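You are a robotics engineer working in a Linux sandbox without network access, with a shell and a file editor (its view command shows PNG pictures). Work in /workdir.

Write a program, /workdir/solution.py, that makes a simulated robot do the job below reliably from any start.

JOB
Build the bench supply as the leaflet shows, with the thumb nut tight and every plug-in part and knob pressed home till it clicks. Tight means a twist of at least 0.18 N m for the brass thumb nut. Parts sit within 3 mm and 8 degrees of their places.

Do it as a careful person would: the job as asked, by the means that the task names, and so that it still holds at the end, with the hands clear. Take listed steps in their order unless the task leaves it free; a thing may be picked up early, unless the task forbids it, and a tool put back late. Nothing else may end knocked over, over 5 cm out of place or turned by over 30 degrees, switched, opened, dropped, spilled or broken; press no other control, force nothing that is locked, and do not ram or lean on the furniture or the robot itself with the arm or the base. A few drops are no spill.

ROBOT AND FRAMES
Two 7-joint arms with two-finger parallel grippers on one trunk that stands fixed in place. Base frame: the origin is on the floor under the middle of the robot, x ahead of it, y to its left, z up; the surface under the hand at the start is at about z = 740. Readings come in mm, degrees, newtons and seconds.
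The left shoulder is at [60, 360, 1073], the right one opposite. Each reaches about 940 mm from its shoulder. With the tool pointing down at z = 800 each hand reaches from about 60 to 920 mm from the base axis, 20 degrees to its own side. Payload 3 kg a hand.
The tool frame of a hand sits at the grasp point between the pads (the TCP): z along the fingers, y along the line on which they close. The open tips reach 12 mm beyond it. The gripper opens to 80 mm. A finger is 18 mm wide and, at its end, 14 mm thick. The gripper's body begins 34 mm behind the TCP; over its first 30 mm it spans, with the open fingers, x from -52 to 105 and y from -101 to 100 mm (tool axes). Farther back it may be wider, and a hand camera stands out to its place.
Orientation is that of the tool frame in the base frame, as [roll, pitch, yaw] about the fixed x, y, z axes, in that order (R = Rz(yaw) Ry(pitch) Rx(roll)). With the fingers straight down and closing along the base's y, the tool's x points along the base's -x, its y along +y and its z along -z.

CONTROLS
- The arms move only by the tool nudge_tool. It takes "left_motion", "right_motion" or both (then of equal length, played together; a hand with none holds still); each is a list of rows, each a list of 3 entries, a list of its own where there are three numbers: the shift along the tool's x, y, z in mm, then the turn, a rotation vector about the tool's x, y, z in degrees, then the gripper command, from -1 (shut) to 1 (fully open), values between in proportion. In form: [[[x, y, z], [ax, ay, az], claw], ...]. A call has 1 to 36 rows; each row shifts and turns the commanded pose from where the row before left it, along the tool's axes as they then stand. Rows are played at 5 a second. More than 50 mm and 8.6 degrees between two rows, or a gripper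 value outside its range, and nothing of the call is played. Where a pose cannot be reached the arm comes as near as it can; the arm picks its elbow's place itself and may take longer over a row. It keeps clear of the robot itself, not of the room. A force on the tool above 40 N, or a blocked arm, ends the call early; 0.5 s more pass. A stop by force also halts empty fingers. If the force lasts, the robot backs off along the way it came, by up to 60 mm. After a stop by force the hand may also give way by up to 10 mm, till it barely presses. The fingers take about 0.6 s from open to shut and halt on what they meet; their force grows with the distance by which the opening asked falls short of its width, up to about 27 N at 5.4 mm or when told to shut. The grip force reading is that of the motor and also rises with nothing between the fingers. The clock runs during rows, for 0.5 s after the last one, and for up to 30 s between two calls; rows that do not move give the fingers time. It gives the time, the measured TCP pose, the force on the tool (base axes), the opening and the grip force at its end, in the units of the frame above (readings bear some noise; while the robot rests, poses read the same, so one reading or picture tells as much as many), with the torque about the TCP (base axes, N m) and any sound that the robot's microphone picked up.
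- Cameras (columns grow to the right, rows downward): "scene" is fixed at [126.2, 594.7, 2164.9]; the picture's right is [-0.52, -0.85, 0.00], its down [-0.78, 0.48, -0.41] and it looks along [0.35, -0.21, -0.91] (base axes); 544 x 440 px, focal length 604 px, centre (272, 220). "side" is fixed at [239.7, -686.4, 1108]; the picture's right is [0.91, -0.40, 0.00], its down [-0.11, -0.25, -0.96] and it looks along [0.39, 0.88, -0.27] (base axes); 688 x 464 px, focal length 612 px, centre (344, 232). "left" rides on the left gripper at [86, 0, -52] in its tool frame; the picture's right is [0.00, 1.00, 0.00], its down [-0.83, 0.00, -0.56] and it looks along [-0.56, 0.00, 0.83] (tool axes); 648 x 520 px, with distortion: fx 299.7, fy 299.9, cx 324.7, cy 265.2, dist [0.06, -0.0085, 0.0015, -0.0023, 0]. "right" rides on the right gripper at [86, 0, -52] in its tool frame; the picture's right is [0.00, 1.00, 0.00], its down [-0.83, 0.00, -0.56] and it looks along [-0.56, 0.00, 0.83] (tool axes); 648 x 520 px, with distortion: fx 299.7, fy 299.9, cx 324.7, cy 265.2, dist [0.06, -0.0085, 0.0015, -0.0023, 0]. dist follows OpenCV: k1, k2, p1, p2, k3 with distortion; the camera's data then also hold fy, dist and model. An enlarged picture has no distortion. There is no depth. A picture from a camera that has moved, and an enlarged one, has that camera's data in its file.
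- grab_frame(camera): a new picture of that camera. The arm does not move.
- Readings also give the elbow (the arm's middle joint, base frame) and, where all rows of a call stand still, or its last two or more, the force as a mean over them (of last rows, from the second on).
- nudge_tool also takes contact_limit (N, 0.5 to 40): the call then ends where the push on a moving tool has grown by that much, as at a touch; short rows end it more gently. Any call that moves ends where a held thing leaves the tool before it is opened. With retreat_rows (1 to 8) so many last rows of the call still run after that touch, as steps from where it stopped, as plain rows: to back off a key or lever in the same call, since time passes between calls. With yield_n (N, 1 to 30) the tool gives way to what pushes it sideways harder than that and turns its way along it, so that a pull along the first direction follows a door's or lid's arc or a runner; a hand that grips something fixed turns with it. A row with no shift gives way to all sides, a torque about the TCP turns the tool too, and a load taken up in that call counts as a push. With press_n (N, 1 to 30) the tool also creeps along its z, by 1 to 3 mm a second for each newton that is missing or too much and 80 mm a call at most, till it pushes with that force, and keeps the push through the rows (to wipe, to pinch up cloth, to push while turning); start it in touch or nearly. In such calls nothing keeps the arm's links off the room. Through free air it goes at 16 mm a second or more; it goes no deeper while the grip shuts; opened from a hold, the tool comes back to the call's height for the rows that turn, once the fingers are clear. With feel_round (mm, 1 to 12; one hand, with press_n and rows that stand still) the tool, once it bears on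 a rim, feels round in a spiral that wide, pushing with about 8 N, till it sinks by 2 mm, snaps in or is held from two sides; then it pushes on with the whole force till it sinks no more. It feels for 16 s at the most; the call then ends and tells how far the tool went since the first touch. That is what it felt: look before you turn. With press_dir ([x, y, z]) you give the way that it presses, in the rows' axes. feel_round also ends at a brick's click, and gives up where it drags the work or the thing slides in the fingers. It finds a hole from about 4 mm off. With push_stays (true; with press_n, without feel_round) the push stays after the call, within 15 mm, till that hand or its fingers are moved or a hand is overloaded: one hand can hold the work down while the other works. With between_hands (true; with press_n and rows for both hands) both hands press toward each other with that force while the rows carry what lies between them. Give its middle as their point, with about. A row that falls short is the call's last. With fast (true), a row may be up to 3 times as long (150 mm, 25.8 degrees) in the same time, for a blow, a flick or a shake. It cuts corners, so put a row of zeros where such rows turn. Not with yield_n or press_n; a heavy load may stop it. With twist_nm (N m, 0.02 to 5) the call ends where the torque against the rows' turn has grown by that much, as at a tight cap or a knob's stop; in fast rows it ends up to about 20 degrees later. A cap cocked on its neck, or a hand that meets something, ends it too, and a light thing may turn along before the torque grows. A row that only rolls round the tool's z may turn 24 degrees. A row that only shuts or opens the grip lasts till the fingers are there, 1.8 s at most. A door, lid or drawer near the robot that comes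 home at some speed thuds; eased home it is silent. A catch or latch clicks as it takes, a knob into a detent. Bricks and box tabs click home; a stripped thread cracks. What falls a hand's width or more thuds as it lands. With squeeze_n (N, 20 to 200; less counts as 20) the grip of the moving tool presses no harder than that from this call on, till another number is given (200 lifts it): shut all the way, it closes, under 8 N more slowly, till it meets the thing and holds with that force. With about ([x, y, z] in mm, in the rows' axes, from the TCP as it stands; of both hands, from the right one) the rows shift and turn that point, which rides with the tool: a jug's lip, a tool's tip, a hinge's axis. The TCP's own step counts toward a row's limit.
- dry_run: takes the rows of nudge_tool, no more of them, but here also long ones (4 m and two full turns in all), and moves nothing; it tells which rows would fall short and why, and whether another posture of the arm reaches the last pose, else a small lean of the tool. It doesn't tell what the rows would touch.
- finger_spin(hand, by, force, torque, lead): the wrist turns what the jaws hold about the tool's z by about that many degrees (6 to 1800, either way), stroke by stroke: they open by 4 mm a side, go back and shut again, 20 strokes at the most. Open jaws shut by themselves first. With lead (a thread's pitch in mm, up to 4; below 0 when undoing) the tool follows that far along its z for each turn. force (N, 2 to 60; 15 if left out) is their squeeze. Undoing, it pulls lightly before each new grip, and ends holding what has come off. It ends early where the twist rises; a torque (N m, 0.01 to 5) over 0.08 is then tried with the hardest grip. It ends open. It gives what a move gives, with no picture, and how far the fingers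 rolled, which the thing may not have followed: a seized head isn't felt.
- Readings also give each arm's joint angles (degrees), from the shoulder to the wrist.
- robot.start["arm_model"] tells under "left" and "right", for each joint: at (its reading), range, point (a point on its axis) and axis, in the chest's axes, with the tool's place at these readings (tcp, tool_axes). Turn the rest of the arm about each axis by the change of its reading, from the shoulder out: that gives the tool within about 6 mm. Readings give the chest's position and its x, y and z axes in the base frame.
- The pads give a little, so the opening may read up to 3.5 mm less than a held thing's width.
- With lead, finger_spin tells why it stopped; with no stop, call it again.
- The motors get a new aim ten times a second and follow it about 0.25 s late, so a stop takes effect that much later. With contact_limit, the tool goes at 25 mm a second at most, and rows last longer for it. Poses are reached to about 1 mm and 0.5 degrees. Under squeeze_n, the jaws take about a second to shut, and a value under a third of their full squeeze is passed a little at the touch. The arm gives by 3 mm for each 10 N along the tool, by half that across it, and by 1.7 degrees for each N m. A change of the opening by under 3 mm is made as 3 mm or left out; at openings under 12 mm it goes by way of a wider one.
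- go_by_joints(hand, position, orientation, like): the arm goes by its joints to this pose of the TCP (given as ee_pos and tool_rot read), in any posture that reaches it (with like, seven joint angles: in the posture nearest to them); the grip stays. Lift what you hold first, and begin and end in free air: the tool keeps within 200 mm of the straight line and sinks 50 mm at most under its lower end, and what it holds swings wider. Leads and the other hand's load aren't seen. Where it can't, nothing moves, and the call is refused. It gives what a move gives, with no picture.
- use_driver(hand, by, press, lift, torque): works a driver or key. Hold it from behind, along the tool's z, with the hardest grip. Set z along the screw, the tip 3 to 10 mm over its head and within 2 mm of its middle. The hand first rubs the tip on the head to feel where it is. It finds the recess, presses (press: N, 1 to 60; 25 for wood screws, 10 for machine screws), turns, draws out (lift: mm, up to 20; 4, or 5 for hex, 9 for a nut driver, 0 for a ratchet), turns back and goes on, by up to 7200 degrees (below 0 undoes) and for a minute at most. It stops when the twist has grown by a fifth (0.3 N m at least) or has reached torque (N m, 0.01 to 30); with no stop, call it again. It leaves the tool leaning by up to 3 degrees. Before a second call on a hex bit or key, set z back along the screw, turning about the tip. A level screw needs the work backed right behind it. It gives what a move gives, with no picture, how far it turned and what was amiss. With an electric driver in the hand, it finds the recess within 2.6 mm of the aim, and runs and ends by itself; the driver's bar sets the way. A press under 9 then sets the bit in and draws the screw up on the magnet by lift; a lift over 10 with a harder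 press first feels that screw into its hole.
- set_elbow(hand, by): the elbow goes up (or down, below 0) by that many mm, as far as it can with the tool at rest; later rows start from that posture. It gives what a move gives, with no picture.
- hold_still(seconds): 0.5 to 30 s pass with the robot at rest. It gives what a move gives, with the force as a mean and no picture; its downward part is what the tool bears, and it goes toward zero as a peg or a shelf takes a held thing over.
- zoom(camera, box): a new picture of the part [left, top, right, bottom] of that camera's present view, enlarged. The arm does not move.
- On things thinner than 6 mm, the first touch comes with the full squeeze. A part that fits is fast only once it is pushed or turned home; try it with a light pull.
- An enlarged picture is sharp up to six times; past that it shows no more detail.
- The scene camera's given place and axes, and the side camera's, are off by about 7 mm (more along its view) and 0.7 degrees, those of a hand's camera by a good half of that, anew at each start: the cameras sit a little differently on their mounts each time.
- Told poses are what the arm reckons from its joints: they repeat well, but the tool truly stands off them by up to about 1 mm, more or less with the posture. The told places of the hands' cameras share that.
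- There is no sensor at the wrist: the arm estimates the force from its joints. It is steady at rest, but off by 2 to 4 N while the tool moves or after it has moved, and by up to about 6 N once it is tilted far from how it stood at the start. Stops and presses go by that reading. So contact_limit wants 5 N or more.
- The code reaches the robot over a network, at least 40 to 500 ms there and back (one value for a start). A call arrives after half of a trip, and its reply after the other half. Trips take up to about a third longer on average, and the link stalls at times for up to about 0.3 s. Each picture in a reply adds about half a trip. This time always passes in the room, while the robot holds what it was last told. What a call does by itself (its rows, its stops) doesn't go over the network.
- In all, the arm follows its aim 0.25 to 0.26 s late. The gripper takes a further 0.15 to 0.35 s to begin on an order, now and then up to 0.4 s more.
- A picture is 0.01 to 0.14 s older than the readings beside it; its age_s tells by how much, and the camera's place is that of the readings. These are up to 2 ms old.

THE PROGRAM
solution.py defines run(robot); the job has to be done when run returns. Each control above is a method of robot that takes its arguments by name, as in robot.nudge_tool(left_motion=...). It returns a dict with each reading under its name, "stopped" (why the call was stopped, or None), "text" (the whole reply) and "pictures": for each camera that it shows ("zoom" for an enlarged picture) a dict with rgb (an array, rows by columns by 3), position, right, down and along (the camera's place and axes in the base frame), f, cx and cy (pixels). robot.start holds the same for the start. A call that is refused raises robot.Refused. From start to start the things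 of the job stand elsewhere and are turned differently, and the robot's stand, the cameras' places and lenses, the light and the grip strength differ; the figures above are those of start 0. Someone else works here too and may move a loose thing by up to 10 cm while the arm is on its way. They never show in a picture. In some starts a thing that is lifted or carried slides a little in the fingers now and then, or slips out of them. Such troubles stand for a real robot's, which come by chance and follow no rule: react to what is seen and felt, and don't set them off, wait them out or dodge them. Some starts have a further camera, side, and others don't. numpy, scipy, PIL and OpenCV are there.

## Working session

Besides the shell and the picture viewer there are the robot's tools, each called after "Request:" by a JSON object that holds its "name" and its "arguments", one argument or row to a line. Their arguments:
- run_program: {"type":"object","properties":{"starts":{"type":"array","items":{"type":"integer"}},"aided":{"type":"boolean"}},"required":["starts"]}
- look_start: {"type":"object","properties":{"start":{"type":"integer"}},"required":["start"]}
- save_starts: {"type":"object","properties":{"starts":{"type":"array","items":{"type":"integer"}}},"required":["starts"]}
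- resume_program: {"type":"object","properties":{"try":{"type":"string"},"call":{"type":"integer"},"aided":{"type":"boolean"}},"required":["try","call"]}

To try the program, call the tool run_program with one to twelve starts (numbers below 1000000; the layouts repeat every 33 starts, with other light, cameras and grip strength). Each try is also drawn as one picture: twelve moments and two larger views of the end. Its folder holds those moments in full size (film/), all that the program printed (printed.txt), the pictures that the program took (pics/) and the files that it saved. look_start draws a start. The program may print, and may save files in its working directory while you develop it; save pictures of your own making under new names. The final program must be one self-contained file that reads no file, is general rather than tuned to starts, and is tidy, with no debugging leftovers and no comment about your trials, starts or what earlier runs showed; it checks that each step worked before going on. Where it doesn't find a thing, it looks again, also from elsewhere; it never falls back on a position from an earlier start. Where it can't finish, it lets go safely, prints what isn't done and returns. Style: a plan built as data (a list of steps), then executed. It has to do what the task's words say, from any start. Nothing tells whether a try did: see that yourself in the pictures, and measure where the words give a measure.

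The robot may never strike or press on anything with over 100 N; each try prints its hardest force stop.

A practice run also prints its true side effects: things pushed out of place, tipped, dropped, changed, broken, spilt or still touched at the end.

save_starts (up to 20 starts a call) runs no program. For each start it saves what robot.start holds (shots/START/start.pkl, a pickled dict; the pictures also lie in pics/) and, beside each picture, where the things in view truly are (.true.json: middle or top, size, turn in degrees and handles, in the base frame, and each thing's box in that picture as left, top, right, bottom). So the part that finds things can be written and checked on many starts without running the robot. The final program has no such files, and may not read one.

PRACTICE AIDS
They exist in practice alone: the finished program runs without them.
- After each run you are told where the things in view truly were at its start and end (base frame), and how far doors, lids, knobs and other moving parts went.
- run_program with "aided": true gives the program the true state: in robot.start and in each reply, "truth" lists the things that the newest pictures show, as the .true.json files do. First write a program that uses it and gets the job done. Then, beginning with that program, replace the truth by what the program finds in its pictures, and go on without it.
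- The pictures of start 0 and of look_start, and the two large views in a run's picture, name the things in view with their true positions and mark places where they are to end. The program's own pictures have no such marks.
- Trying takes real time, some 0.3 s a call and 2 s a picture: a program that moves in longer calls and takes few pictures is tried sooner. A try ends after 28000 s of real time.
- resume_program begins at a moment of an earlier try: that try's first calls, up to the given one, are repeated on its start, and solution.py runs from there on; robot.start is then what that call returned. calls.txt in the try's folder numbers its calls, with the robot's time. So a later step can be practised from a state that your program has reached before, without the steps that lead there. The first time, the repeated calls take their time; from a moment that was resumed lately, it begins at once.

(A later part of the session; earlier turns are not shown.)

```bash
cd /workdir; cat src/h_rig.py src/j_steps.py
```

```text
# ---------------------------------------------------------------- moving

def rows_through(start, path, claw, stride=(48, 8.3)):
    """Rows of nudge_tool that lead from a pose through others."""
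    rows = []
    for goal in path:
        whole, last = step_of(inverse(start) @ goal), start
        count = int(np.ceil(max(*np.divide(gap(start, goal), stride), 1)))
        for k in range(1, count + 1):
            pose = start @ nudged(whole * k / count)
            step, last = step_of(inverse(last) @ pose), pose
            rows.append([step[:3].tolist(), step[3:].tolist(), claw])
        start = goal
    return rows


@dataclass
class Stop:
    """A pose in free air, at a length from an end of a way, with the arm's posture and the room there."""
    length: float
    pose: np.ndarray
    joints: np.ndarray
    room: float


class Arm:
    """One arm with its hand and camera.

    load is the part it holds, at pose hold in the tool's frame; up is the way up for setting it down.
    barred are poses to which no way was found."""

    def __init__(self, robot, side, readings, bench):
        self.robot, self.side, self.readings, self.bench = robot, side, readings, bench
        chest = frame(np.transpose(readings['chest axes']), readings['chest position'])
        self.linkage = Linkage(readings['arm_model'][side], chest)
        picture = readings['pictures'][side]
        axes = Rotation.from_matrix(np.transpose([picture['right'], picture['down'], picture['along']]))
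        self.camera = Camera(inverse(self.pose) @ frame(axes.as_matrix(), picture['position']))
        self.picture_size = np.array(picture['rgb'].shape[1::-1])
        self.picture_centre, self.focal = np.array([picture['cx'], picture['cy']]), picture['f']
        self.load = self.hold = self.up = self.other = None
        self.claw, self.unsure, self.barred = 1.0, False, []

    def reading(self, name):
        return np.array(self.readings[f'{self.side}_{name}'], float)

    @property
    def pose(self):
        return frame(Rotation.from_euler('xyz', self.reading('tool_rot'), degrees=True).as_matrix(),
                     self.reading('ee_pos'))

    @property
    def opening(self):
        return float(self.reading('opening'))

    def boxes(self):
        load = carry(self.hold, self.load.kind.shape.corners) if self.load else None
        return hand_boxes(0, self.opening, load)

    def call(self, control, **arguments):
        try:
            reply = getattr(self.robot, control)(**arguments)
        except self.robot.Refused as refusal:
            raise Trouble(f'{control} was refused: {refusal}') from refusal
        self.readings.update({name: value for name, value in reply.items() if name != 'pictures'})
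        self.bench.clicked |= any(sound in reply['text'] for sound in ('snap', 'click'))
        return reply

    def still(self, count):
        return [[[0, 0, 0], [0, 0, 0], self.claw]] * count

    def play(self, rows, **options):
        """Plays rows till they end or are stopped; gives the last reply."""
        for first in range(0, len(rows), 36):
            reply = self.call('nudge_tool', **{self.side + '_motion': rows[first:first + 36]}, **options)
            if reply['stopped']:
                break
        return reply

    def check(self, reply):
        if reply['stopped']:
            raise Trouble(f'the {self.side} hand was stopped: {reply["stopped"]}')

    def follow(self, path, **options):
        self.check(self.play(rows_through(self.pose, path, self.claw) + self.still(1), **options))

    def line_up(self, goal, way, within):
        """Goes straight to a pose, and corrects what is left over across a direction."""
        for attempt in range(6):
            miss = np.linalg.norm(np.cross(self.pose[:3, 3] - goal[:3, 3], way))
            distance, turned = gap(self.pose, goal)
            if miss < within + 0.04 * attempt and distance < 4 and turned < 0.6:
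                return
            self.follow([shift(-1.5 * way * (attempt % 2)) @ goal])
        if miss > 2 or distance > 5:
            raise Trouble(f'the {self.side} hand falls short of its aim')

    def touch(self, goal, force=8, stride=5):
        """Goes toward a pose till it meets something; gives how far it stopped short."""
        self.play(rows_through(self.pose, [goal], self.claw, (stride, 2)) + self.still(1), contact_limit=force)
        return gap(self.pose, goal)[0]

    def press(self, force, path=(), **options):
        """Bears straight down with a force, along a path or for a moment."""
        self.play(rows_through(self.pose, path, self.claw, (5, 2)) + self.still(5),
                  press_n=force, press_dir=(self.pose[:3, :3].T @ -Z).tolist(), **options)

    def push(self, home, most, feels=0, rim=np.inf):
        """Pushes down toward a pose in small steps, till something clicks or the push gets too hard.

        The steps slant inward, as the arm gives outward. Where it sticks it feels round for the way in,
        and while it is still as high as a rim it pushes only lightly."""
        rest, aim = min(self.reading('wrist_force')[2], 3), self.pose[:3, 3]
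        inward, force = unit((self.linkage.points[0] - aim) * [1, 1, 0]), 0
        for _ in range(24):
            height = self.pose[2, 3] - home[2, 3]
            if self.bench.clicked or force > (most if height < rim else 14) or height < -3:
                break
            by = 2.4 * (0.3 * inward * (force > 3) - Z)
            if self.play(rows_through(self.pose, [shift(by) @ self.pose], self.claw) + self.still(2))['stopped']:
                return
            aim, force = aim + by, self.reading('wrist_force')[2] - rest
            if feels and force > 9 and self.pose[2, 3] - home[2, 3] > max(2.2, height - 0.3):
                self.press(12, feel_round=2.5)
                aim, force, feels = self.pose[:3, 3], 0, feels - 1
        self.follow([shift(self.pose[:3, 3] - aim) @ self.pose])

    def unwind(self):
        """Rolls the hand about its fingers till the wrist can turn a good way to both sides."""
        linkage = self.linkage
        by = (linkage.high[6] - 130 - self.reading('joint angles')[6]) * (linkage.axes[6] @ linkage.tool[:3, 2])
        self.follow([self.pose @ turn(Z, by * share) for share in (0.25, 0.5, 0.75, 1)])

    def wring(self, *strokes):
        """Rolls the shut jaws briskly by so many rows in each stroke, and lets go; gives their openings meanwhile."""
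        width, openings = self.opening, []
        self.shut()
        for count in strokes:
            self.play([[[0, 0, 0], [0, 0, 24], self.claw]] * count)
            openings.append(self.opening)
        self.open(width)
        self.unwind()
        return openings

    def rise(self, by):
        self.follow([shift(0, 0, by) @ self.pose])

    def back_off(self, goal=None):
        """Moves gently away, back along the fingers or to a pose; if they are caught, it opens them wider."""
        goal = self.pose @ shift(0, 0, -HOVER) if goal is None else goal
        for more in (10, 25, 0):
            if self.touch(goal, 15, 16) < 8:
                return
            self.load = None
            self.open(self.opening + more)
        raise Missing(f'the {self.side} hand is caught')

    def open(self, width):
        self.claw = float(np.clip(width / 40 - 1, -1, 1))
        if abs(self.opening - width) > 1.5:
            self.play(self.still(2))

    def shut(self):
        self.claw = -1.0
        self.play(self.still(3))

    def release(self, width):
        """Opens the jaws and draws the hand back."""
        self.load, self.unsure = None, False
        self.open(width)
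        self.back_off()

    def route(self, goal):
        """A clear way to a pose: the two stops between which the joints swing.

        The hand goes straight from where it is to the first stop, and from the second to the goal."""
        linkage, obstacles, boxes, others = self.linkage, self.bench.obstacles(), self.boxes(), self.other.boxes()
        ends = [(self.pose, self.reading('joint angles')), (goal, linkage.solve(goal))]
        strays = Obstacles([], [(0, 0, 1, -self.bench.table - 55)])

        def room(pose):
            return min(obstacles.room(pose, boxes, 15), room_between(self.other.pose, others, pose[None], boxes)[0])

        @cache
        def stop(end, way, length):
            pose, joints = ends[end]
            if length:
                before = stop(end, way, length - 15)
                inward = unit(np.r_[linkage.points[0, :2] * [1, 0.5] + [300, 0] - pose[:2, 3], 0])
                pose = shift(length * unit((Z, -pose[:3, 2], Z + inward, Z + 3 * inward)[way])) @ pose
                joints = before and linkage.descend(pose, before.joints, ease=0)
            found = None if joints is None else Stop(length, pose, joints, room(pose))
            return found if found and (not length or found.room > min(stop(end, 0, 0).room - 1, 10)) else None

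        def swings_clear(first, last):
            count = int(max(abs(last.joints - first.joints).max() / 5, gap(first.pose, last.pose)[0] / 20)) + 1
            for k in sorted(range(1, count), key=lambda k: k % 4):
                pose = linkage.forward(first.joints + (last.joints - first.joints) * k / count)[0]
                if room(pose) < min(7 + 2 * min(k, count - k), 15) or (
                        min(gap(pose, end)[0] for end, _ in ends) > 60 and strays.room(pose, boxes) < 0):
                    return False
            return True

        exits = [(0, 0)] + list(itertools.product(range(4), (30, 60, 105, 180)))
        for pair in sorted(itertools.product(exits, exits), key=lambda pair: sum(n + 25 * way for way, n in pair)):
            stops = [stop(end, *way_out) for end, way_out in enumerate(pair)]
            if all(each and each.room > 8 for each in stops) and swings_clear(*stops):
                return stops
        self.barred.append(goal)
        raise Trouble(f'no clear way for the {self.side} hand')

    def swing_to(self, stop):
        """Turns all joints evenly to a stop, in legs so short that the robot takes no other way."""
        start = self.reading('joint angles')
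        count = int(abs(stop.joints - start)[:6].max() / 60) + 1
        for before, joints in itertools.pairwise(np.linspace(start, stop.joints, count + 1)):
            pose = stop.pose if np.allclose(joints, stop.joints) else self.linkage.forward(joints)[0]
            angles = Rotation.from_matrix(pose[:3, :3]).as_euler('xyz', degrees=True)
            try:
                reply = self.call('go_by_joints', hand=self.side, position=pose[:3, 3].tolist(),
                                  orientation=angles.tolist(), like=joints.tolist())
            except Trouble:
                self.follow([self.linkage.forward(between)[0] for between in np.linspace(before, joints, 12)[1:]])
            else:
                self.check(reply)

    def travel(self, goal):
        """Goes to a pose in free air, round whatever is in the way."""
        for _ in range(5):
            if max(gap(self.pose, goal)) < 4:
                return
            first, last = self.route(goal)
            if first.length:
                self.follow([first.pose])
            else:
                self.swing_to(last)
                if last.length:
                    self.follow([goal])
        raise Trouble(f'the {self.side} hand does not get to its aim')

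    def park(self):
        sign = 1 if self.side == 'left' else -1
        goal = shift(380, 570 if sign > 0 else -500, self.bench.table + 250) @ pointing(0)
        if gap(self.pose, goal)[0] > 20:
            self.travel(goal)

    def look(self, point=None, radius=None):
        """A picture: the whole view, or enlarged to a radius round a point."""
        half, centre = self.picture_size / 2, self.picture_size / 2
        if point is not None:
            ahead = carry(inverse(self.pose @ self.camera.mount), point)
            half = half * min(1, radius * self.focal / ahead[2] / half[1])
            centre = np.clip(self.picture_centre + self.focal * ahead[:2] / ahead[2], half, self.picture_size - half)
        reply = self.robot.zoom(camera=self.side, box=np.r_[centre - half, centre + half].round().astype(int).tolist())
        return self.bench.mask(View(reply['pictures']['zoom'], self.camera, self.pose, self.opening), loose=False)

    def vantage(self, point, distance, slant, yaws):
        """A free tool pose from which the camera has a point in the middle of its view.

        slant is the wished angle of that view from the vertical, yaws are the wished headings."""
        obstacles, boxes = self.bench.obstacles(), self.boxes()
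        square = angle(self.camera.mount[:3, 2], Z)
        for more in (0, 10, 20, 30):
            for yaw in yaws:
                pose = pointing(yaw, square - slant - more)
                pose[:3, 3] = point - carry(pose @ self.camera.mount, distance * Z)
                if obstacles.room(pose, boxes, 25) >= 25:
                    joints = self.linkage.solve(pose)
                    if joints is not None and self.linkage.strain(joints) < 1:
                        return pose
        return None

    def bearing(self, point):
        x, y, _ = point - self.linkage.points[0]
        return np.degrees(np.arctan2(y, x))


# ---------------------------------------------------------------- the plan

@dataclass
class Step:
    """A part's place on the board, with the heights of its foot as it enters and once it is home."""
    action: str
    kind: Kind
    place: tuple
    mouth: float
    floor: float
    most_lean: float = 35

    @property
    def travel(self):
        return self.mouth - self.floor

    def seat(self, board):
        return board @ shift(*self.place, self.floor + self.kind.height / 2)


PITCH = 1.0
PLAN = [
    Step('lay', RING, (-103, 60), 52, 0),
    Step('lay', DISC, (-103, 60), 52, 28.3, 20),
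    Step('screw', NUT, (-103, 60), 52, 40, 6),
    Step('press', FAN, (112, 60), 10, 0),
    Step('press', REGULATOR, (-20, 60), 8, 0),
    Step('press', REGULATOR, (45, 60), 8, 0),
    Step('press', RECTIFIER, (-118, -6), 5, 0),
    Step('press', CAPACITOR, (-72, -2), 7, 0),
    Step('press', CAPACITOR, (-32, -2), 7, 0),
    Step('press', CAPACITOR, (8, -2), 7, 0),
    Step('press', CAPACITOR, (48, -2), 7, 0),
    Step('press', RELAY, (125, -6), 8, 0),
    Step('press', RELAY, (87, -6), 8, 0),
    Step('press', RED_FUSE, (-122, -64), 13, 2),
    Step('press', BLUE_FUSE, (-88, -64), 13, 2),
    Step('press', YELLOW_FUSE, (-54, -64), 13, 2),
    Step('press', TERMINAL, (-10, -66), 8, 0),
    Step('press', TERMINAL, (34, -66), 8, 0),
    Step('press', RED_KNOB, (80, -66), 21, 9),
    Step('press', WHITE_KNOB, (122, -66), 21, 9),
]
```

```bash
cd /workdir; cat src/l_job.py
```

```text
# ---------------------------------------------------------------- doing the job

class Job:
    """Carries out the steps of a plan."""

    def __init__(self, robot, plan):
        readings, self.bench = dict(robot.start), Bench([step.kind for step in plan])
        self.left, self.right = (Arm(robot, side, readings, self.bench) for side in ('left', 'right'))
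        self.left.other, self.right.other = self.right, self.left
        self.lookout = Lookout(self.bench, self.left, self.right)

    def planner(self, step, part):
        return Planner(self.left, self.right, step, step.seat(self.bench.board), self.bench.obstacles(part))

    def holder(self):
        return self.left if self.left.load else self.right if self.right.load else None

    def set_up(self):
        for _ in range(3):
            try:
                return self.lookout.set_up()
            except Trouble as trouble:
                print(f'Setting up: {trouble}')
                self.recover()
        raise Missing('the bench cannot be made out')

    def choose(self, kind):
        """The handiest loose part of a kind, or one that lies on the board; any that are lost are looked for."""
        parts = [part for part in self.bench.parts if part.kind is kind and not part.seated]
        for _ in SWEEPS:
            if any(part.pose is None for part in parts):
                self.lookout.search_all()
        parts = [part for part in parts if part.pose is not None]
        if not parts:
            raise Missing(f'no {kind.name} is to be seen')
        return min(parts, key=lambda part: (not self.bench.is_over_board(part.pose), part.setbacks,
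                                            np.linalg.norm(part.pose[:2, 3] - self.bench.stage)))

    def carry_out(self, step):
        """Brings a part home, by whatever move comes next from where it is."""
        self.left.barred, self.right.barred, self.bench.clicked = [], [], False
        for _ in range(30):
            arm, part = self.holder(), None
            try:
                part = arm.load if arm else self.choose(step.kind)
                planner = self.planner(step, part)
                if arm is None and self.retake(step, part, planner):
                    return
                elif arm is None:
                    self.pick(part, planner)
                elif arm.unsure:
                    self.lookout.search_near(self.let_go(arm, planner))
                elif arm is self.left and planner.fit(grasp_held(arm)):
                    return self.fit(step, planner)
                elif arm is self.right and planner.offer(grasp_held(arm)):
                    self.hand_over(planner)
                else:
                    self.put_down(arm, planner)
            except Trouble as trouble:
                print(f'{step.kind.name}: {trouble}')
                if part:
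                    part.setbacks += 1
                    if arm and arm.load and part.setbacks % 3 == 0:
                        arm.unsure = True
                self.recover()
        raise Missing('too many tries')

    def recover(self):
        """Gets the hands clear, and looks for a part that has left one: right below, if that is the board."""
        for arm in (self.left, self.right):
            with suppress(Trouble):
                arm.play(arm.still(2))
                lost = arm.opening < 3 and arm.load
                if lost:
                    pose = self.bench.ground().drop(lost.kind, np.array([arm.pose @ arm.hold]))[0]
                    arm.load, arm.unsure = None, False
                self.get_clear(arm)
                if lost and self.bench.is_over_board(pose):
                    lost.pose = pose
                elif lost:
                    self.lookout.search_near(pose[:3, 3])

    def get_clear(self, arm):
        if self.bench.obstacles().room(arm.pose, arm.boxes(), 15) < 15:
            arm.back_off(shift(0, 0, 50) @ arm.pose)

    def finish(self, step):
        """Lets go of what is still held in a step, and takes the hands out of the way."""
        arm = self.holder()
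        with suppress(Trouble, Missing):
            if arm:
                self.let_go(arm, self.planner(step, arm.load))
        for arm in (self.left, self.right):
            with suppress(Trouble, Missing):
                if arm.load:
                    arm.touch(shift(0, 0, self.bench.table - arm.pose[2, 3]) @ arm.pose, 6)
                    arm.release(arm.opening + 20)
                self.get_clear(arm)
                arm.park()

    def pick(self, part, planner, aside=False):
        """Looks at a loose part from close by and takes it; aside if it is only in the way."""
        lookout, ground = self.lookout, self.bench.ground()

        def best_way():
            return not aside and planner.pick(part.pose, ground) or planner.snatch(part.kind, part.pose, ground)

        choice = best_way()
        arm = choice.arm if choice else lookout.nearest(part.pose[:3, 3])
        arm.other.park()
        views = lookout.inspect(arm, part, heading(choice.tool) + 180 if choice else arm.bearing(part.pose[:3, 3]))
        for again in range(4):
            if views:
                views = lookout.examine(part, views[-2:])
                choice = best_way()
            if not choice:
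                return self.make_room(part, planner, not aside)
            hover = choice.tool @ shift(0, 0, -HOVER)
            if again and choice.arm is arm and max(gap(arm.pose, hover)) < 20:
                break
            arm = choice.arm
            arm.other.park()
            arm.open(choice.grasp.width + SLACK + 10)
            arm.travel(hover)
            views.append(arm.look(part.pose[:3, 3], part.kind.radius + 25))
        self.take(arm, choice.tool, choice.grasp)
        arm.load, arm.hold, arm.up, part.pose = part, inverse(arm.pose) @ part.pose, arm.pose[2, :3], None
        arm.unsure, self.bench.snags = choice.grasp.entry == 'askew', self.bench.snags[:0]
        arm.rise(HOVER)
        if not arm.unsure:
            lookout.gauge(arm, (2, 0.4, 2, 1, 6, 1) if choice.grasp.entry != 'other' else (3, 1, 3, 12, 12, 8))

    def make_room(self, part, planner, wanted):
        """Slides a part that can't be taken to an opener place, or else lifts a neighbour of a wanted one away."""
        bench = self.bench
        bench.snags, part.setbacks = bench.snags[:0], part.setbacks + 1
        others = [other for other in bench.placed(part)
                  if wanted and not other.seated and gap(other.pose, part.pose)[0] < 120]
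        choice = (part.setbacks % 2 or not others) and planner.drag(part.kind, part.pose, bench.ground())
        if choice:
            return self.drag(part, choice)
        if others:
            other = min(others, key=lambda other: (other.setbacks, gap(other.pose, part.pose)[0]))
            other.setbacks += 1
            return self.pick(other, self.planner(planner.step, other), aside=True)
        self.lookout.doubt(part)
        raise Trouble(f'there is no way to take the {part.kind.name}')

    def drag(self, part, choice):
        arm = choice.arm
        arm.other.park()
        arm.shut()
        arm.travel(choice.tool @ shift(0, 0, -HOVER))
        if arm.touch(choice.tool @ shift(0, 0, 5), 6) > 2:
            arm.press(7, [shift(choice.by) @ arm.pose])
            part.pose = shift(choice.by) @ part.pose
        arm.back_off()

    def take(self, arm, tool, grasp):
        """Moves a hand along its fingers to a pose, and shuts it on a part."""
        width = grasp.width
        least = 0.7 * (grasp.kind.shape.size.min() if grasp.entry == 'askew' else width) - 4
        arm.open(width + SLACK)
        arm.line_up(tool @ shift(0, 0, -24), tool[:3, 2], 0.6)
        try:
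            if arm.touch(tool) > 2.5:
                if not arm.other.load:
                    tips = [(0, side * (arm.opening / 2 + 7), TIP) for side in (-1, 1)]
                    self.bench.snags = np.vstack([self.bench.snags, carry(arm.pose, tips)])
                raise Trouble('the fingers met something')
            arm.shut()
            if not max(3, least) < arm.opening < width + 3:
                raise Trouble(f'the jaws shut to {arm.opening:.0f} mm instead of {width:.0f} mm')
        except Trouble:
            arm.open(width + SLACK)
            arm.back_off()
            raise

    def hand_over(self, planner):
        """Passes the part from the right hand to the left one, which takes it from its top."""
        left, right = self.left, self.right
        offer = planner.offer(grasp_held(right))
        left.park()
        right.travel(offer.giver)
        self.lookout.gauge(right, (2, 0.4, 2, 1, 6, 1))
        offer = planner.offer(grasp_held(right))
        if not offer:
            raise Trouble('it has moved in the fingers')
        right.travel(offer.giver)
        left.open(offer.grasp.width + SLACK)
        left.travel(offer.tool @ shift(0, 0, -HOVER))
        guess = right.pose @ right.hold
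        self.lookout.gauge(right, [1.5] * 6, left.look(guess[:3, 3], planner.kind.radius + 12))
        seen = right.pose @ right.hold
        if max(gap(seen, guess)) > 6:
            raise Trouble('it has moved in the fingers')
        self.take(left, seen @ offer.grasp.pose, offer.grasp)
        left.load, left.hold, right.load = right.load, inverse(left.pose) @ seen, None
        left.up = left.hold[:3, 2] if planner.kind.rests_on(RESTS[0]) else -Z
        right.open(right.opening + SLACK + 2)
        right.back_off()
        right.park()
        self.lookout.gauge(left, (1.5, 0.4, 1.5, 1, 3, 1))

    def put_down(self, arm, planner):
        """Sets the part down where it can be taken better."""
        choice = planner.put_down(arm, grasp_held(arm), self.bench.ground())
        if not choice:
            return self.lookout.search_near(self.let_go(arm, planner))
        arm.other.park()
        arm.travel(shift(0, 0, 30) @ choice.tool)
        arm.touch(choice.tool, 6)
        part = arm.load
        part.pose = arm.pose @ arm.hold
        arm.release(arm.opening + SLACK + 2)

    def let_go(self, arm, planner):
        """Lowers what a hand holds onto a free spot by touch, and gives that spot."""
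        tool = planner.let_go(arm, self.bench.ground())
        arm.other.park()
        arm.travel(shift(0, 0, 1.5 * arm.load.kind.radius + 20) @ tool)
        arm.touch(tool, 6)
        arm.release(arm.opening + 20)
        return tool[:3, 3]

    def fit(self, step, planner):
        """Lines the part up over its place, puts it home and checks that it is there."""
        left, bench, lookout = self.left, self.bench, self.lookout
        self.right.park()
        choice = planner.fit(grasp_held(left))
        way = inverse(step.seat(bench.board)) @ choice.tool @ left.hold
        for height in (max(step.travel + 12, 65), step.travel + 12):
            aim = shift(0, 0, height) @ step.seat(bench.board) @ way @ inverse(left.hold)
            if height > step.travel + 12 or gap(left.pose, aim)[0] > 70:
                left.travel(aim)
            else:
                left.follow([aim], contact_limit=10)
            view = left.look()
            lookout.gauge(left, (1.5, 0.3, 1.5, 0.7, 3, 0.7), view)
            lookout.check_board(view)
            seat = step.seat(bench.board) @ way
            home = seat @ inverse(left.hold)
            if max(gap(home, choice.tool)) > 5 or not planner.fit(grasp_held(left)):
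                raise Trouble('it has moved in the fingers')
        left.line_up(shift(0, 0, step.travel + 2.5) @ home, -Z, 0.25)
        if left.touch(home, 7, 1.5) > step.travel - 1 and not bench.clicked:
            left.press(12, feel_round=3)
        self.put_home(step, seat, choice.grasp)

    def retake(self, step, part, planner):
        """If a part stands in its place but is not yet fast, takes hold of it there and puts it home."""
        if np.linalg.norm((part.pose - planner.seat)[:2, 3]) > 12 or part.setbacks % 4 == 0:
            return False
        left, height = self.left, self.lookout.height_in(part, planner.seat, step.travel)
        choice = next(filter(None, (planner.fit(grasp) for grasp in grasps_of(step.kind) if grasp.possible)), None)
        if height is None or choice is None:
            return False
        tool = shift(0, 0, height) @ choice.tool
        left.open(choice.grasp.width + SLACK)
        left.travel(tool @ shift(0, 0, -HOVER))
        self.take(left, tool, choice.grasp)
        left.load, left.hold, left.up, part.pose = part, inverse(choice.grasp.pose), left.pose[2, :3], None
        self.put_home(step, choice.tool @ left.hold, choice.grasp)
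        return True

    def put_home(self, step, seat, grasp):
        """Does a step's action with the part that has entered its place, and checks the result."""
        part = self.left.load
        getattr(self, step.action)(step, seat, grasp.width + SLACK)
        if not self.lookout.is_home(part, seat) and not (step.action == 'press' and self.bench.clicked):
            raise Trouble('it is not at its place')
        part.pose, part.seated = seat, True

    def height_over(self, seat):
        """How far the part in the left hand is from its seat."""
        return gap(self.left.pose @ self.left.hold, seat)[0]

    def lay(self, step, seat, opening):
        if self.height_over(seat) > 1.5:
            self.left.press(8)
        if self.height_over(seat) > 3:
            self.withdraw(step)
        self.left.rise(2)
        self.left.release(opening)

    def press(self, step, seat, opening):
        """Presses the part in with the grip, and then with the fingertips, till it clicks."""
        left, part = self.left, self.left.load
        left.push(seat @ inverse(left.hold), 29, feels=2, rim=step.travel - 0.7)
        if not self.bench.clicked:
            self.lookout.gauge(left, (1.5, 0.3, 3, 0.7, 4, 0.7))
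            if self.height_over(seat) > max(3.5, step.travel - 3):
                self.withdraw(step)
        part.pose = seat
        left.release(opening)
        top = on_fingertips(left.pose, carry(seat, Z * step.kind.height / 2))
        for force in (28, 34):
            if not self.bench.clicked:
                left.shut()
                left.follow([shift(0, 0, step.travel + 8) @ top])
                left.touch(top, 7, 1.5)
                left.push(top, force)
                left.rise(HOVER)
        if not self.bench.clicked:
            raise Trouble('it does not click')

    def screw(self, step, seat, opening):
        """Spins the nut down its bolt, and twists it on till the hardest grip rides over its corners."""
        left, part = self.left, self.left.load
        left.press(6)
        if self.height_over(seat) > step.travel - 2:
            self.withdraw(step)
        home = np.r_[seat[:2, 3], (seat @ inverse(left.hold))[2, 3]]
        turns, tight = (left.pose[2, 3] - home[2]) / PITCH, False
        left.load, part.pose = None, seat
        for _ in range(10):
            reply = left.call('finger_spin', hand='left', by=1800, force=15, torque=0.25, lead=PITCH)
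            turns -= reply['fingers rolled'] / 360
            left.open(left.opening)
            left.unwind()
            upright = (swing(left.pose[:3, 2], -Z) @ left.pose)[:3, :3]
            left.line_up(frame(upright, home + PITCH * max(turns, 0) * Z), -Z, 0.5)
            tight = turns < 1.5 and np.ptp(left.wring(1, 1, 1, 1, 1)) > 0.3
            if tight or turns < -6:
                break
        for _ in range(3 * tight):
            left.wring(5)
        left.release(opening + 6)
        if not tight:
            raise Trouble('it does not get tight')

    def withdraw(self, step):
        """Lifts a part off a place that it has not entered, unless it holds fast there after all."""
        if self.left.touch(shift(0, 0, step.travel + 10) @ self.left.pose, 14) < step.travel + 4:
            raise Trouble('it does not enter')


def run(robot):
    job, left_to_do = Job(robot, PLAN), list(PLAN)
    try:
        job.set_up()
        while left_to_do:
            job.carry_out(left_to_do[0])
            left_to_do.pop(0)
    except Missing as reason:
        print(f'Stopped, as {reason}. Not done:', ', '.join(step.kind.name for step in left_to_do))
    job.finish((left_to_do or PLAN)[0])
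```

```bash
cd /workdir; cat src/k_look.py
```

```text
# ---------------------------------------------------------------- keeping track of things

SURVEY = {'left': [(-200, 0), (-200, 220), (-200, 400), (0, 400), (0, 250), (0, 30)],
          'right': [(-200, -430), (-200, -200), (-30, -250), (-30, -430)]}
SWEEPS = [((-90, 30), 320, 0.6), (None, None, 0.5), ((40, -60), 280, 0.5), ((-60, -30), 260, 0.4)]


def settled(kind, views, pose, ground):
    """A part's pose, laid flat if it all but lies flat on level ground."""
    if kind is RING and pose[2, 2] < 0:
        pose = pose @ turn(X, 180)
    ups = [sign * pose[:3, k] for k in range(3) for sign in (-1, 1)]
    if kind.round:
        ups = [pose[:3, 2], -pose[:3, 2], unit(Z - pose[2, 2] * pose[:3, 2])]
    up = max(ups, key=lambda up: up[2])
    flat = ground.drop(kind, np.array([frame((swing(up, Z) @ pose)[:3, :3], pose[:3, 3])]))[0]
    if angle(up, Z) > 8 or abs(flat[2, 3] - pose[2, 3]) > 3 or np.ptp(ground.under(carry(flat, 0.6 * kind.rim))) > 1:
        return pose
    return refine(kind.shape, views, flat, (2, 2, 0.3, 0.3, 0.3, 4), (1.5, 1, 0.7))[0]


class Lookout:
    """Keeps what is known of the bench true to what the hands' cameras show."""

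    def __init__(self, bench, left, right):
        self.bench, self.left, self.right = bench, left, right
        self.mirages, self.sweeps = [], itertools.cycle(SWEEPS)

    def overlook(self, arm, x, y, height=345):
        """A whole picture from high above a place."""
        pose = pointing(0, 15)
        pose[:3, 3] = [x, y, self.bench.table + height] - carry(pose, arm.camera.mount[:3, 3])
        arm.travel(pose)
        return arm.look()

    def sight_hand(self, arm):
        """Pictures of a hand's fingers, which give its camera's place roughly."""
        views = []
        for opening in (60, 14):
            arm.open(opening)
            views.append(arm.look(arm.pose[:3, 3], 40))
            views[-1].unhide()
        sight_fingers(views)
        return views

    def calibrate(self, arm, finger_views, yaws):
        """Fits a hand's camera to pictures of the board from all round."""
        bench, views = self.bench, []
        for yaw in yaws:
            pose = arm.vantage(bench.board[:3, 3], 290, 34, [yaw, yaw - 15, yaw + 15])
            if pose is not None:
                arm.travel(pose)
                views.append(bench.mask(arm.look(bench.board[:3, 3], 175), fittings=False))
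        board, support = calibrate(finger_views, views, bench.board)
        if support < 0.55:
            raise Trouble(f'the {arm.side} camera does not make out the board')
        return board

    def set_up(self):
        """Finds the board, the mat and the leaflet, calibrates both cameras and finds the parts."""
        bench, left, right = self.bench, self.left, self.right
        right.park()
        views = [self.overlook(left, 440, y) for y in (480, 270, 60)]
        left.camera.tint = views[1].bench_tint()
        fingers = self.sight_hand(left)
        bench.board, support = find_board(views, bench.table + 28)
        if support < 0.4:
            raise Trouble('the board is not in sight')
        bench.board = self.calibrate(left, fingers, (0, 80, 170, -80))
        for view in views:
            bench.mask(view).hide(BOARD.solids[:2], bench.board, 2)
        bench.mat = find_mat(views, bench.board)[0]
        left.park()
        right.camera.tint = self.overlook(right, 440, -100).bench_tint()
        self.calibrate(right, self.sight_hand(right), (10, 50, 90, 130))
        views = self.survey()
        for view in views:
            view.hide(BOARD.solids[:2], bench.board, 2)
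        bench.mat = find_mat(views, bench.board)[0]
        leaflet, support = find_leaflet(views, bench.mat)
        bench.leaflet = leaflet if support > 0.35 else bench.mat @ LEAFLET_ON_MAT
        self.identify(views)

    def survey(self, offset=(0, 0), height=345):
        """Pictures of the whole bench."""
        views = []
        for arm in (self.right, self.left):
            arm.other.park()
            for spot in SURVEY[arm.side]:
                with suppress(Trouble):
                    views.append(self.overlook(arm, *(self.bench.mat[:2, 3] + spot + offset), height))
        return views

    def identify(self, views, least=0.0, around=None, spots=None):
        """Looks through pictures for the parts whose places are not known, everywhere or round a point.

        The board is left out, unless there is a list of spots on it that are to be tried as well."""
        bench = self.bench
        corners = (bench.mat[:2, 3] + [[-370, -590], [290, 570]]) if around is None else around[:2] + [[-170], [170]]
        lost = [part for part in bench.parts if part.pose is None and part not in (self.left.load, self.right.load)]
        for view in views:
            bench.mask(view).keep(TABLE_TOP, bench.mat)
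            view.hide(BOARD.solids[:2] * (spots is None), bench.board)
        kinds = [part.kind for part in lost]
        for sighting in find_parts(kinds, views, corners, bench.ground(), self.mirages, spots or []):
            if sighting.worth > least:
                next(part for part in lost if part.kind is sighting.kind and part.pose is None).pose = sighting.pose

    def search_all(self):
        """Looks for lost parts all over the bench, or closely all over the board; in another way each time."""
        offset, height, least = next(self.sweeps)
        if offset:
            return self.identify(self.survey(offset, height), least)
        spots = [(x, y, 12) for x in range(-135, 136, 18) for y in range(-90, 91, 18)]
        self.search_near(self.bench.board[:3, 3], least, list(carry(self.bench.board, spots)))

    def search_near(self, point, least=0.6, spots=()):
        """Looks round a place for parts that are lost."""
        arm = self.nearest(point)
        arm.other.park()
        views = []
        for aside in (-35, 35):
            pose = arm.vantage(point, 290, 15, arm.bearing(point) + np.array([aside, 0, -aside]))
            if pose is not None:
                arm.travel(pose)
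                views.append(arm.look(point, 190))
        self.identify(views, 0.75, point)
        self.identify(views, least, point, spots)

    def doubt(self, part):
        """Looks for a part anew, with less trust in the sighting that has misled."""
        pose, part.pose = part.pose, None
        self.mirages.append((part.kind, pose))
        self.search_near(pose[:3, 3])

    def nearest(self, point):
        return min((self.left, self.right), key=lambda arm: np.linalg.norm(point - arm.linkage.points[0]))

    def examine(self, part, views):
        """Fits a loose part to the last of some close pictures, and to all if it has not moved.

        Gives the pictures that still hold."""
        bench, point = self.bench, part.pose[:3, 3]
        views, ground = [bench.mask(view, part, point) for view in views], bench.ground()
        sighting = search_part(part.kind, views[-1:], point, ground, part.pose)
        moved = np.linalg.norm(sighting.pose[:3, 3] - point) > 5
        lenient = part.setbacks > 1 and ground.under(point) < bench.board[2, 3] - 1
        if sighting.firmness < (1.15 if moved else 0.75 if lenient else 0.92):
            self.doubt(part)
            raise Trouble(f'the {part.kind.name} is not where it was seen')
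        if moved or len(views) == 1:
            views = views[-1:]
        else:
            sighting = search_part(part.kind, views, point, ground, sighting.pose)
        part.pose = settled(part.kind, views, sighting.pose, ground)
        return views

    def inspect(self, arm, part, yaw):
        """A close picture of a loose part, from aside of a given heading."""
        point = part.pose[:3, 3]
        for distance in (170, 250):
            pose = arm.vantage(point, distance, 25, [*(yaw + np.array([60, -60, 30, -30, 0])), arm.bearing(point)])
            if pose is not None:
                arm.travel(pose)
                return [arm.look(point, part.kind.radius + 30)]
        return []

    def gauge(self, arm, spread, view=None):
        """Measures how a hand holds its part, and looks more widely if it has slid."""
        kind, guess = arm.load.kind, arm.pose @ arm.hold
        view = self.bench.mask(view or arm.look(guess[:3, 3], kind.radius + 15), at=guess[:3, 3])
        view.hide(finger_solids(arm.opening), arm.pose, 1.5)
        sighting = search_held(kind, [view], guess, arm.pose, spread)
        if sighting.support < 0.85:
            wider = search_held(kind, [view], guess, arm.pose, (6, 1.5, 6, 8, 25, 8))
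            sighting = wider if wider.support > sighting.support + 0.08 else sighting
        arm.hold, arm.unsure = inverse(arm.pose) @ sighting.pose, sighting.support < 0.6
        if arm.unsure:
            raise Trouble('it is not in the fingers as it should be')

    def check_board(self, view):
        """Fits the board to a close picture of the left hand; looks for it anew if it has moved."""
        pose, support = refine(BOARD, [self.past_load(view)], self.bench.board, (2, 2, 1.5, 0.3, 0.3, 0.6),
                               (2.5, 1.5, 0.9, 0.6, 0.4))
        if support < 0.6:
            self.find_board_again()
            raise Trouble('the board has moved')
        self.bench.move_board(pose)

    def past_load(self, view):
        """A picture of the left hand, masked for a look at the board."""
        self.bench.mask(view, fittings=False)
        if self.left.load:
            view.hide(self.left.load.kind.shape.solids, view.tool @ self.left.hold, 1.5)
        return view

    def find_board_again(self):
        bench = self.bench
        self.left.rise(60)
        view = self.overlook(self.left, *(bench.board[:2, 3] - [130, 0]))
        view.unhide()
        pose, support = find_board([view], bench.board[2, 3])
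        if support > 0.4:
            bench.move_board(pose)
            bench.move_board(refine(BOARD, [self.past_load(view)], pose, (3, 3, 0.5, 0.2, 0.2, 1))[0])

    def height_in(self, part, seat, travel):
        """How high over its seat a close picture shows a part standing; None if it is not there."""
        self.right.park()
        views = [self.bench.mask(view, part, seat[:3, 3]) for view in self.inspect(self.left, part, 0)]
        fits = [refine(part.kind.shape, views, shift(0, 0, height) @ seat, (0.7, 0.7, 2, 2, 2, 2), (2.5, 1.5, 1, 0.7))
                for height in np.arange(0, travel + 1, 4) if views]
        pose, support = max(fits, key=lambda fit: fit[1], default=(seat, 0))
        return max(0, pose[2, 3] - seat[2, 3]) if support > 0.62 else None

    def is_home(self, part, seat):
        """Whether a picture of the left hand shows a part at its seat. Notes where it is."""
        view = self.bench.mask(self.left.look(seat[:3, 3], part.kind.radius + 20), part, seat[:3, 3])
        part.pose, support = refine(part.kind.shape, [view], seat, (1, 1, 2, 2, 2, 2), (2.5, 1.5, 1, 0.7))
        return support > 0.5 and gap(part.pose, seat)[0] < 2.5 and angle(part.pose[:3, 2], Z) < 7
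```

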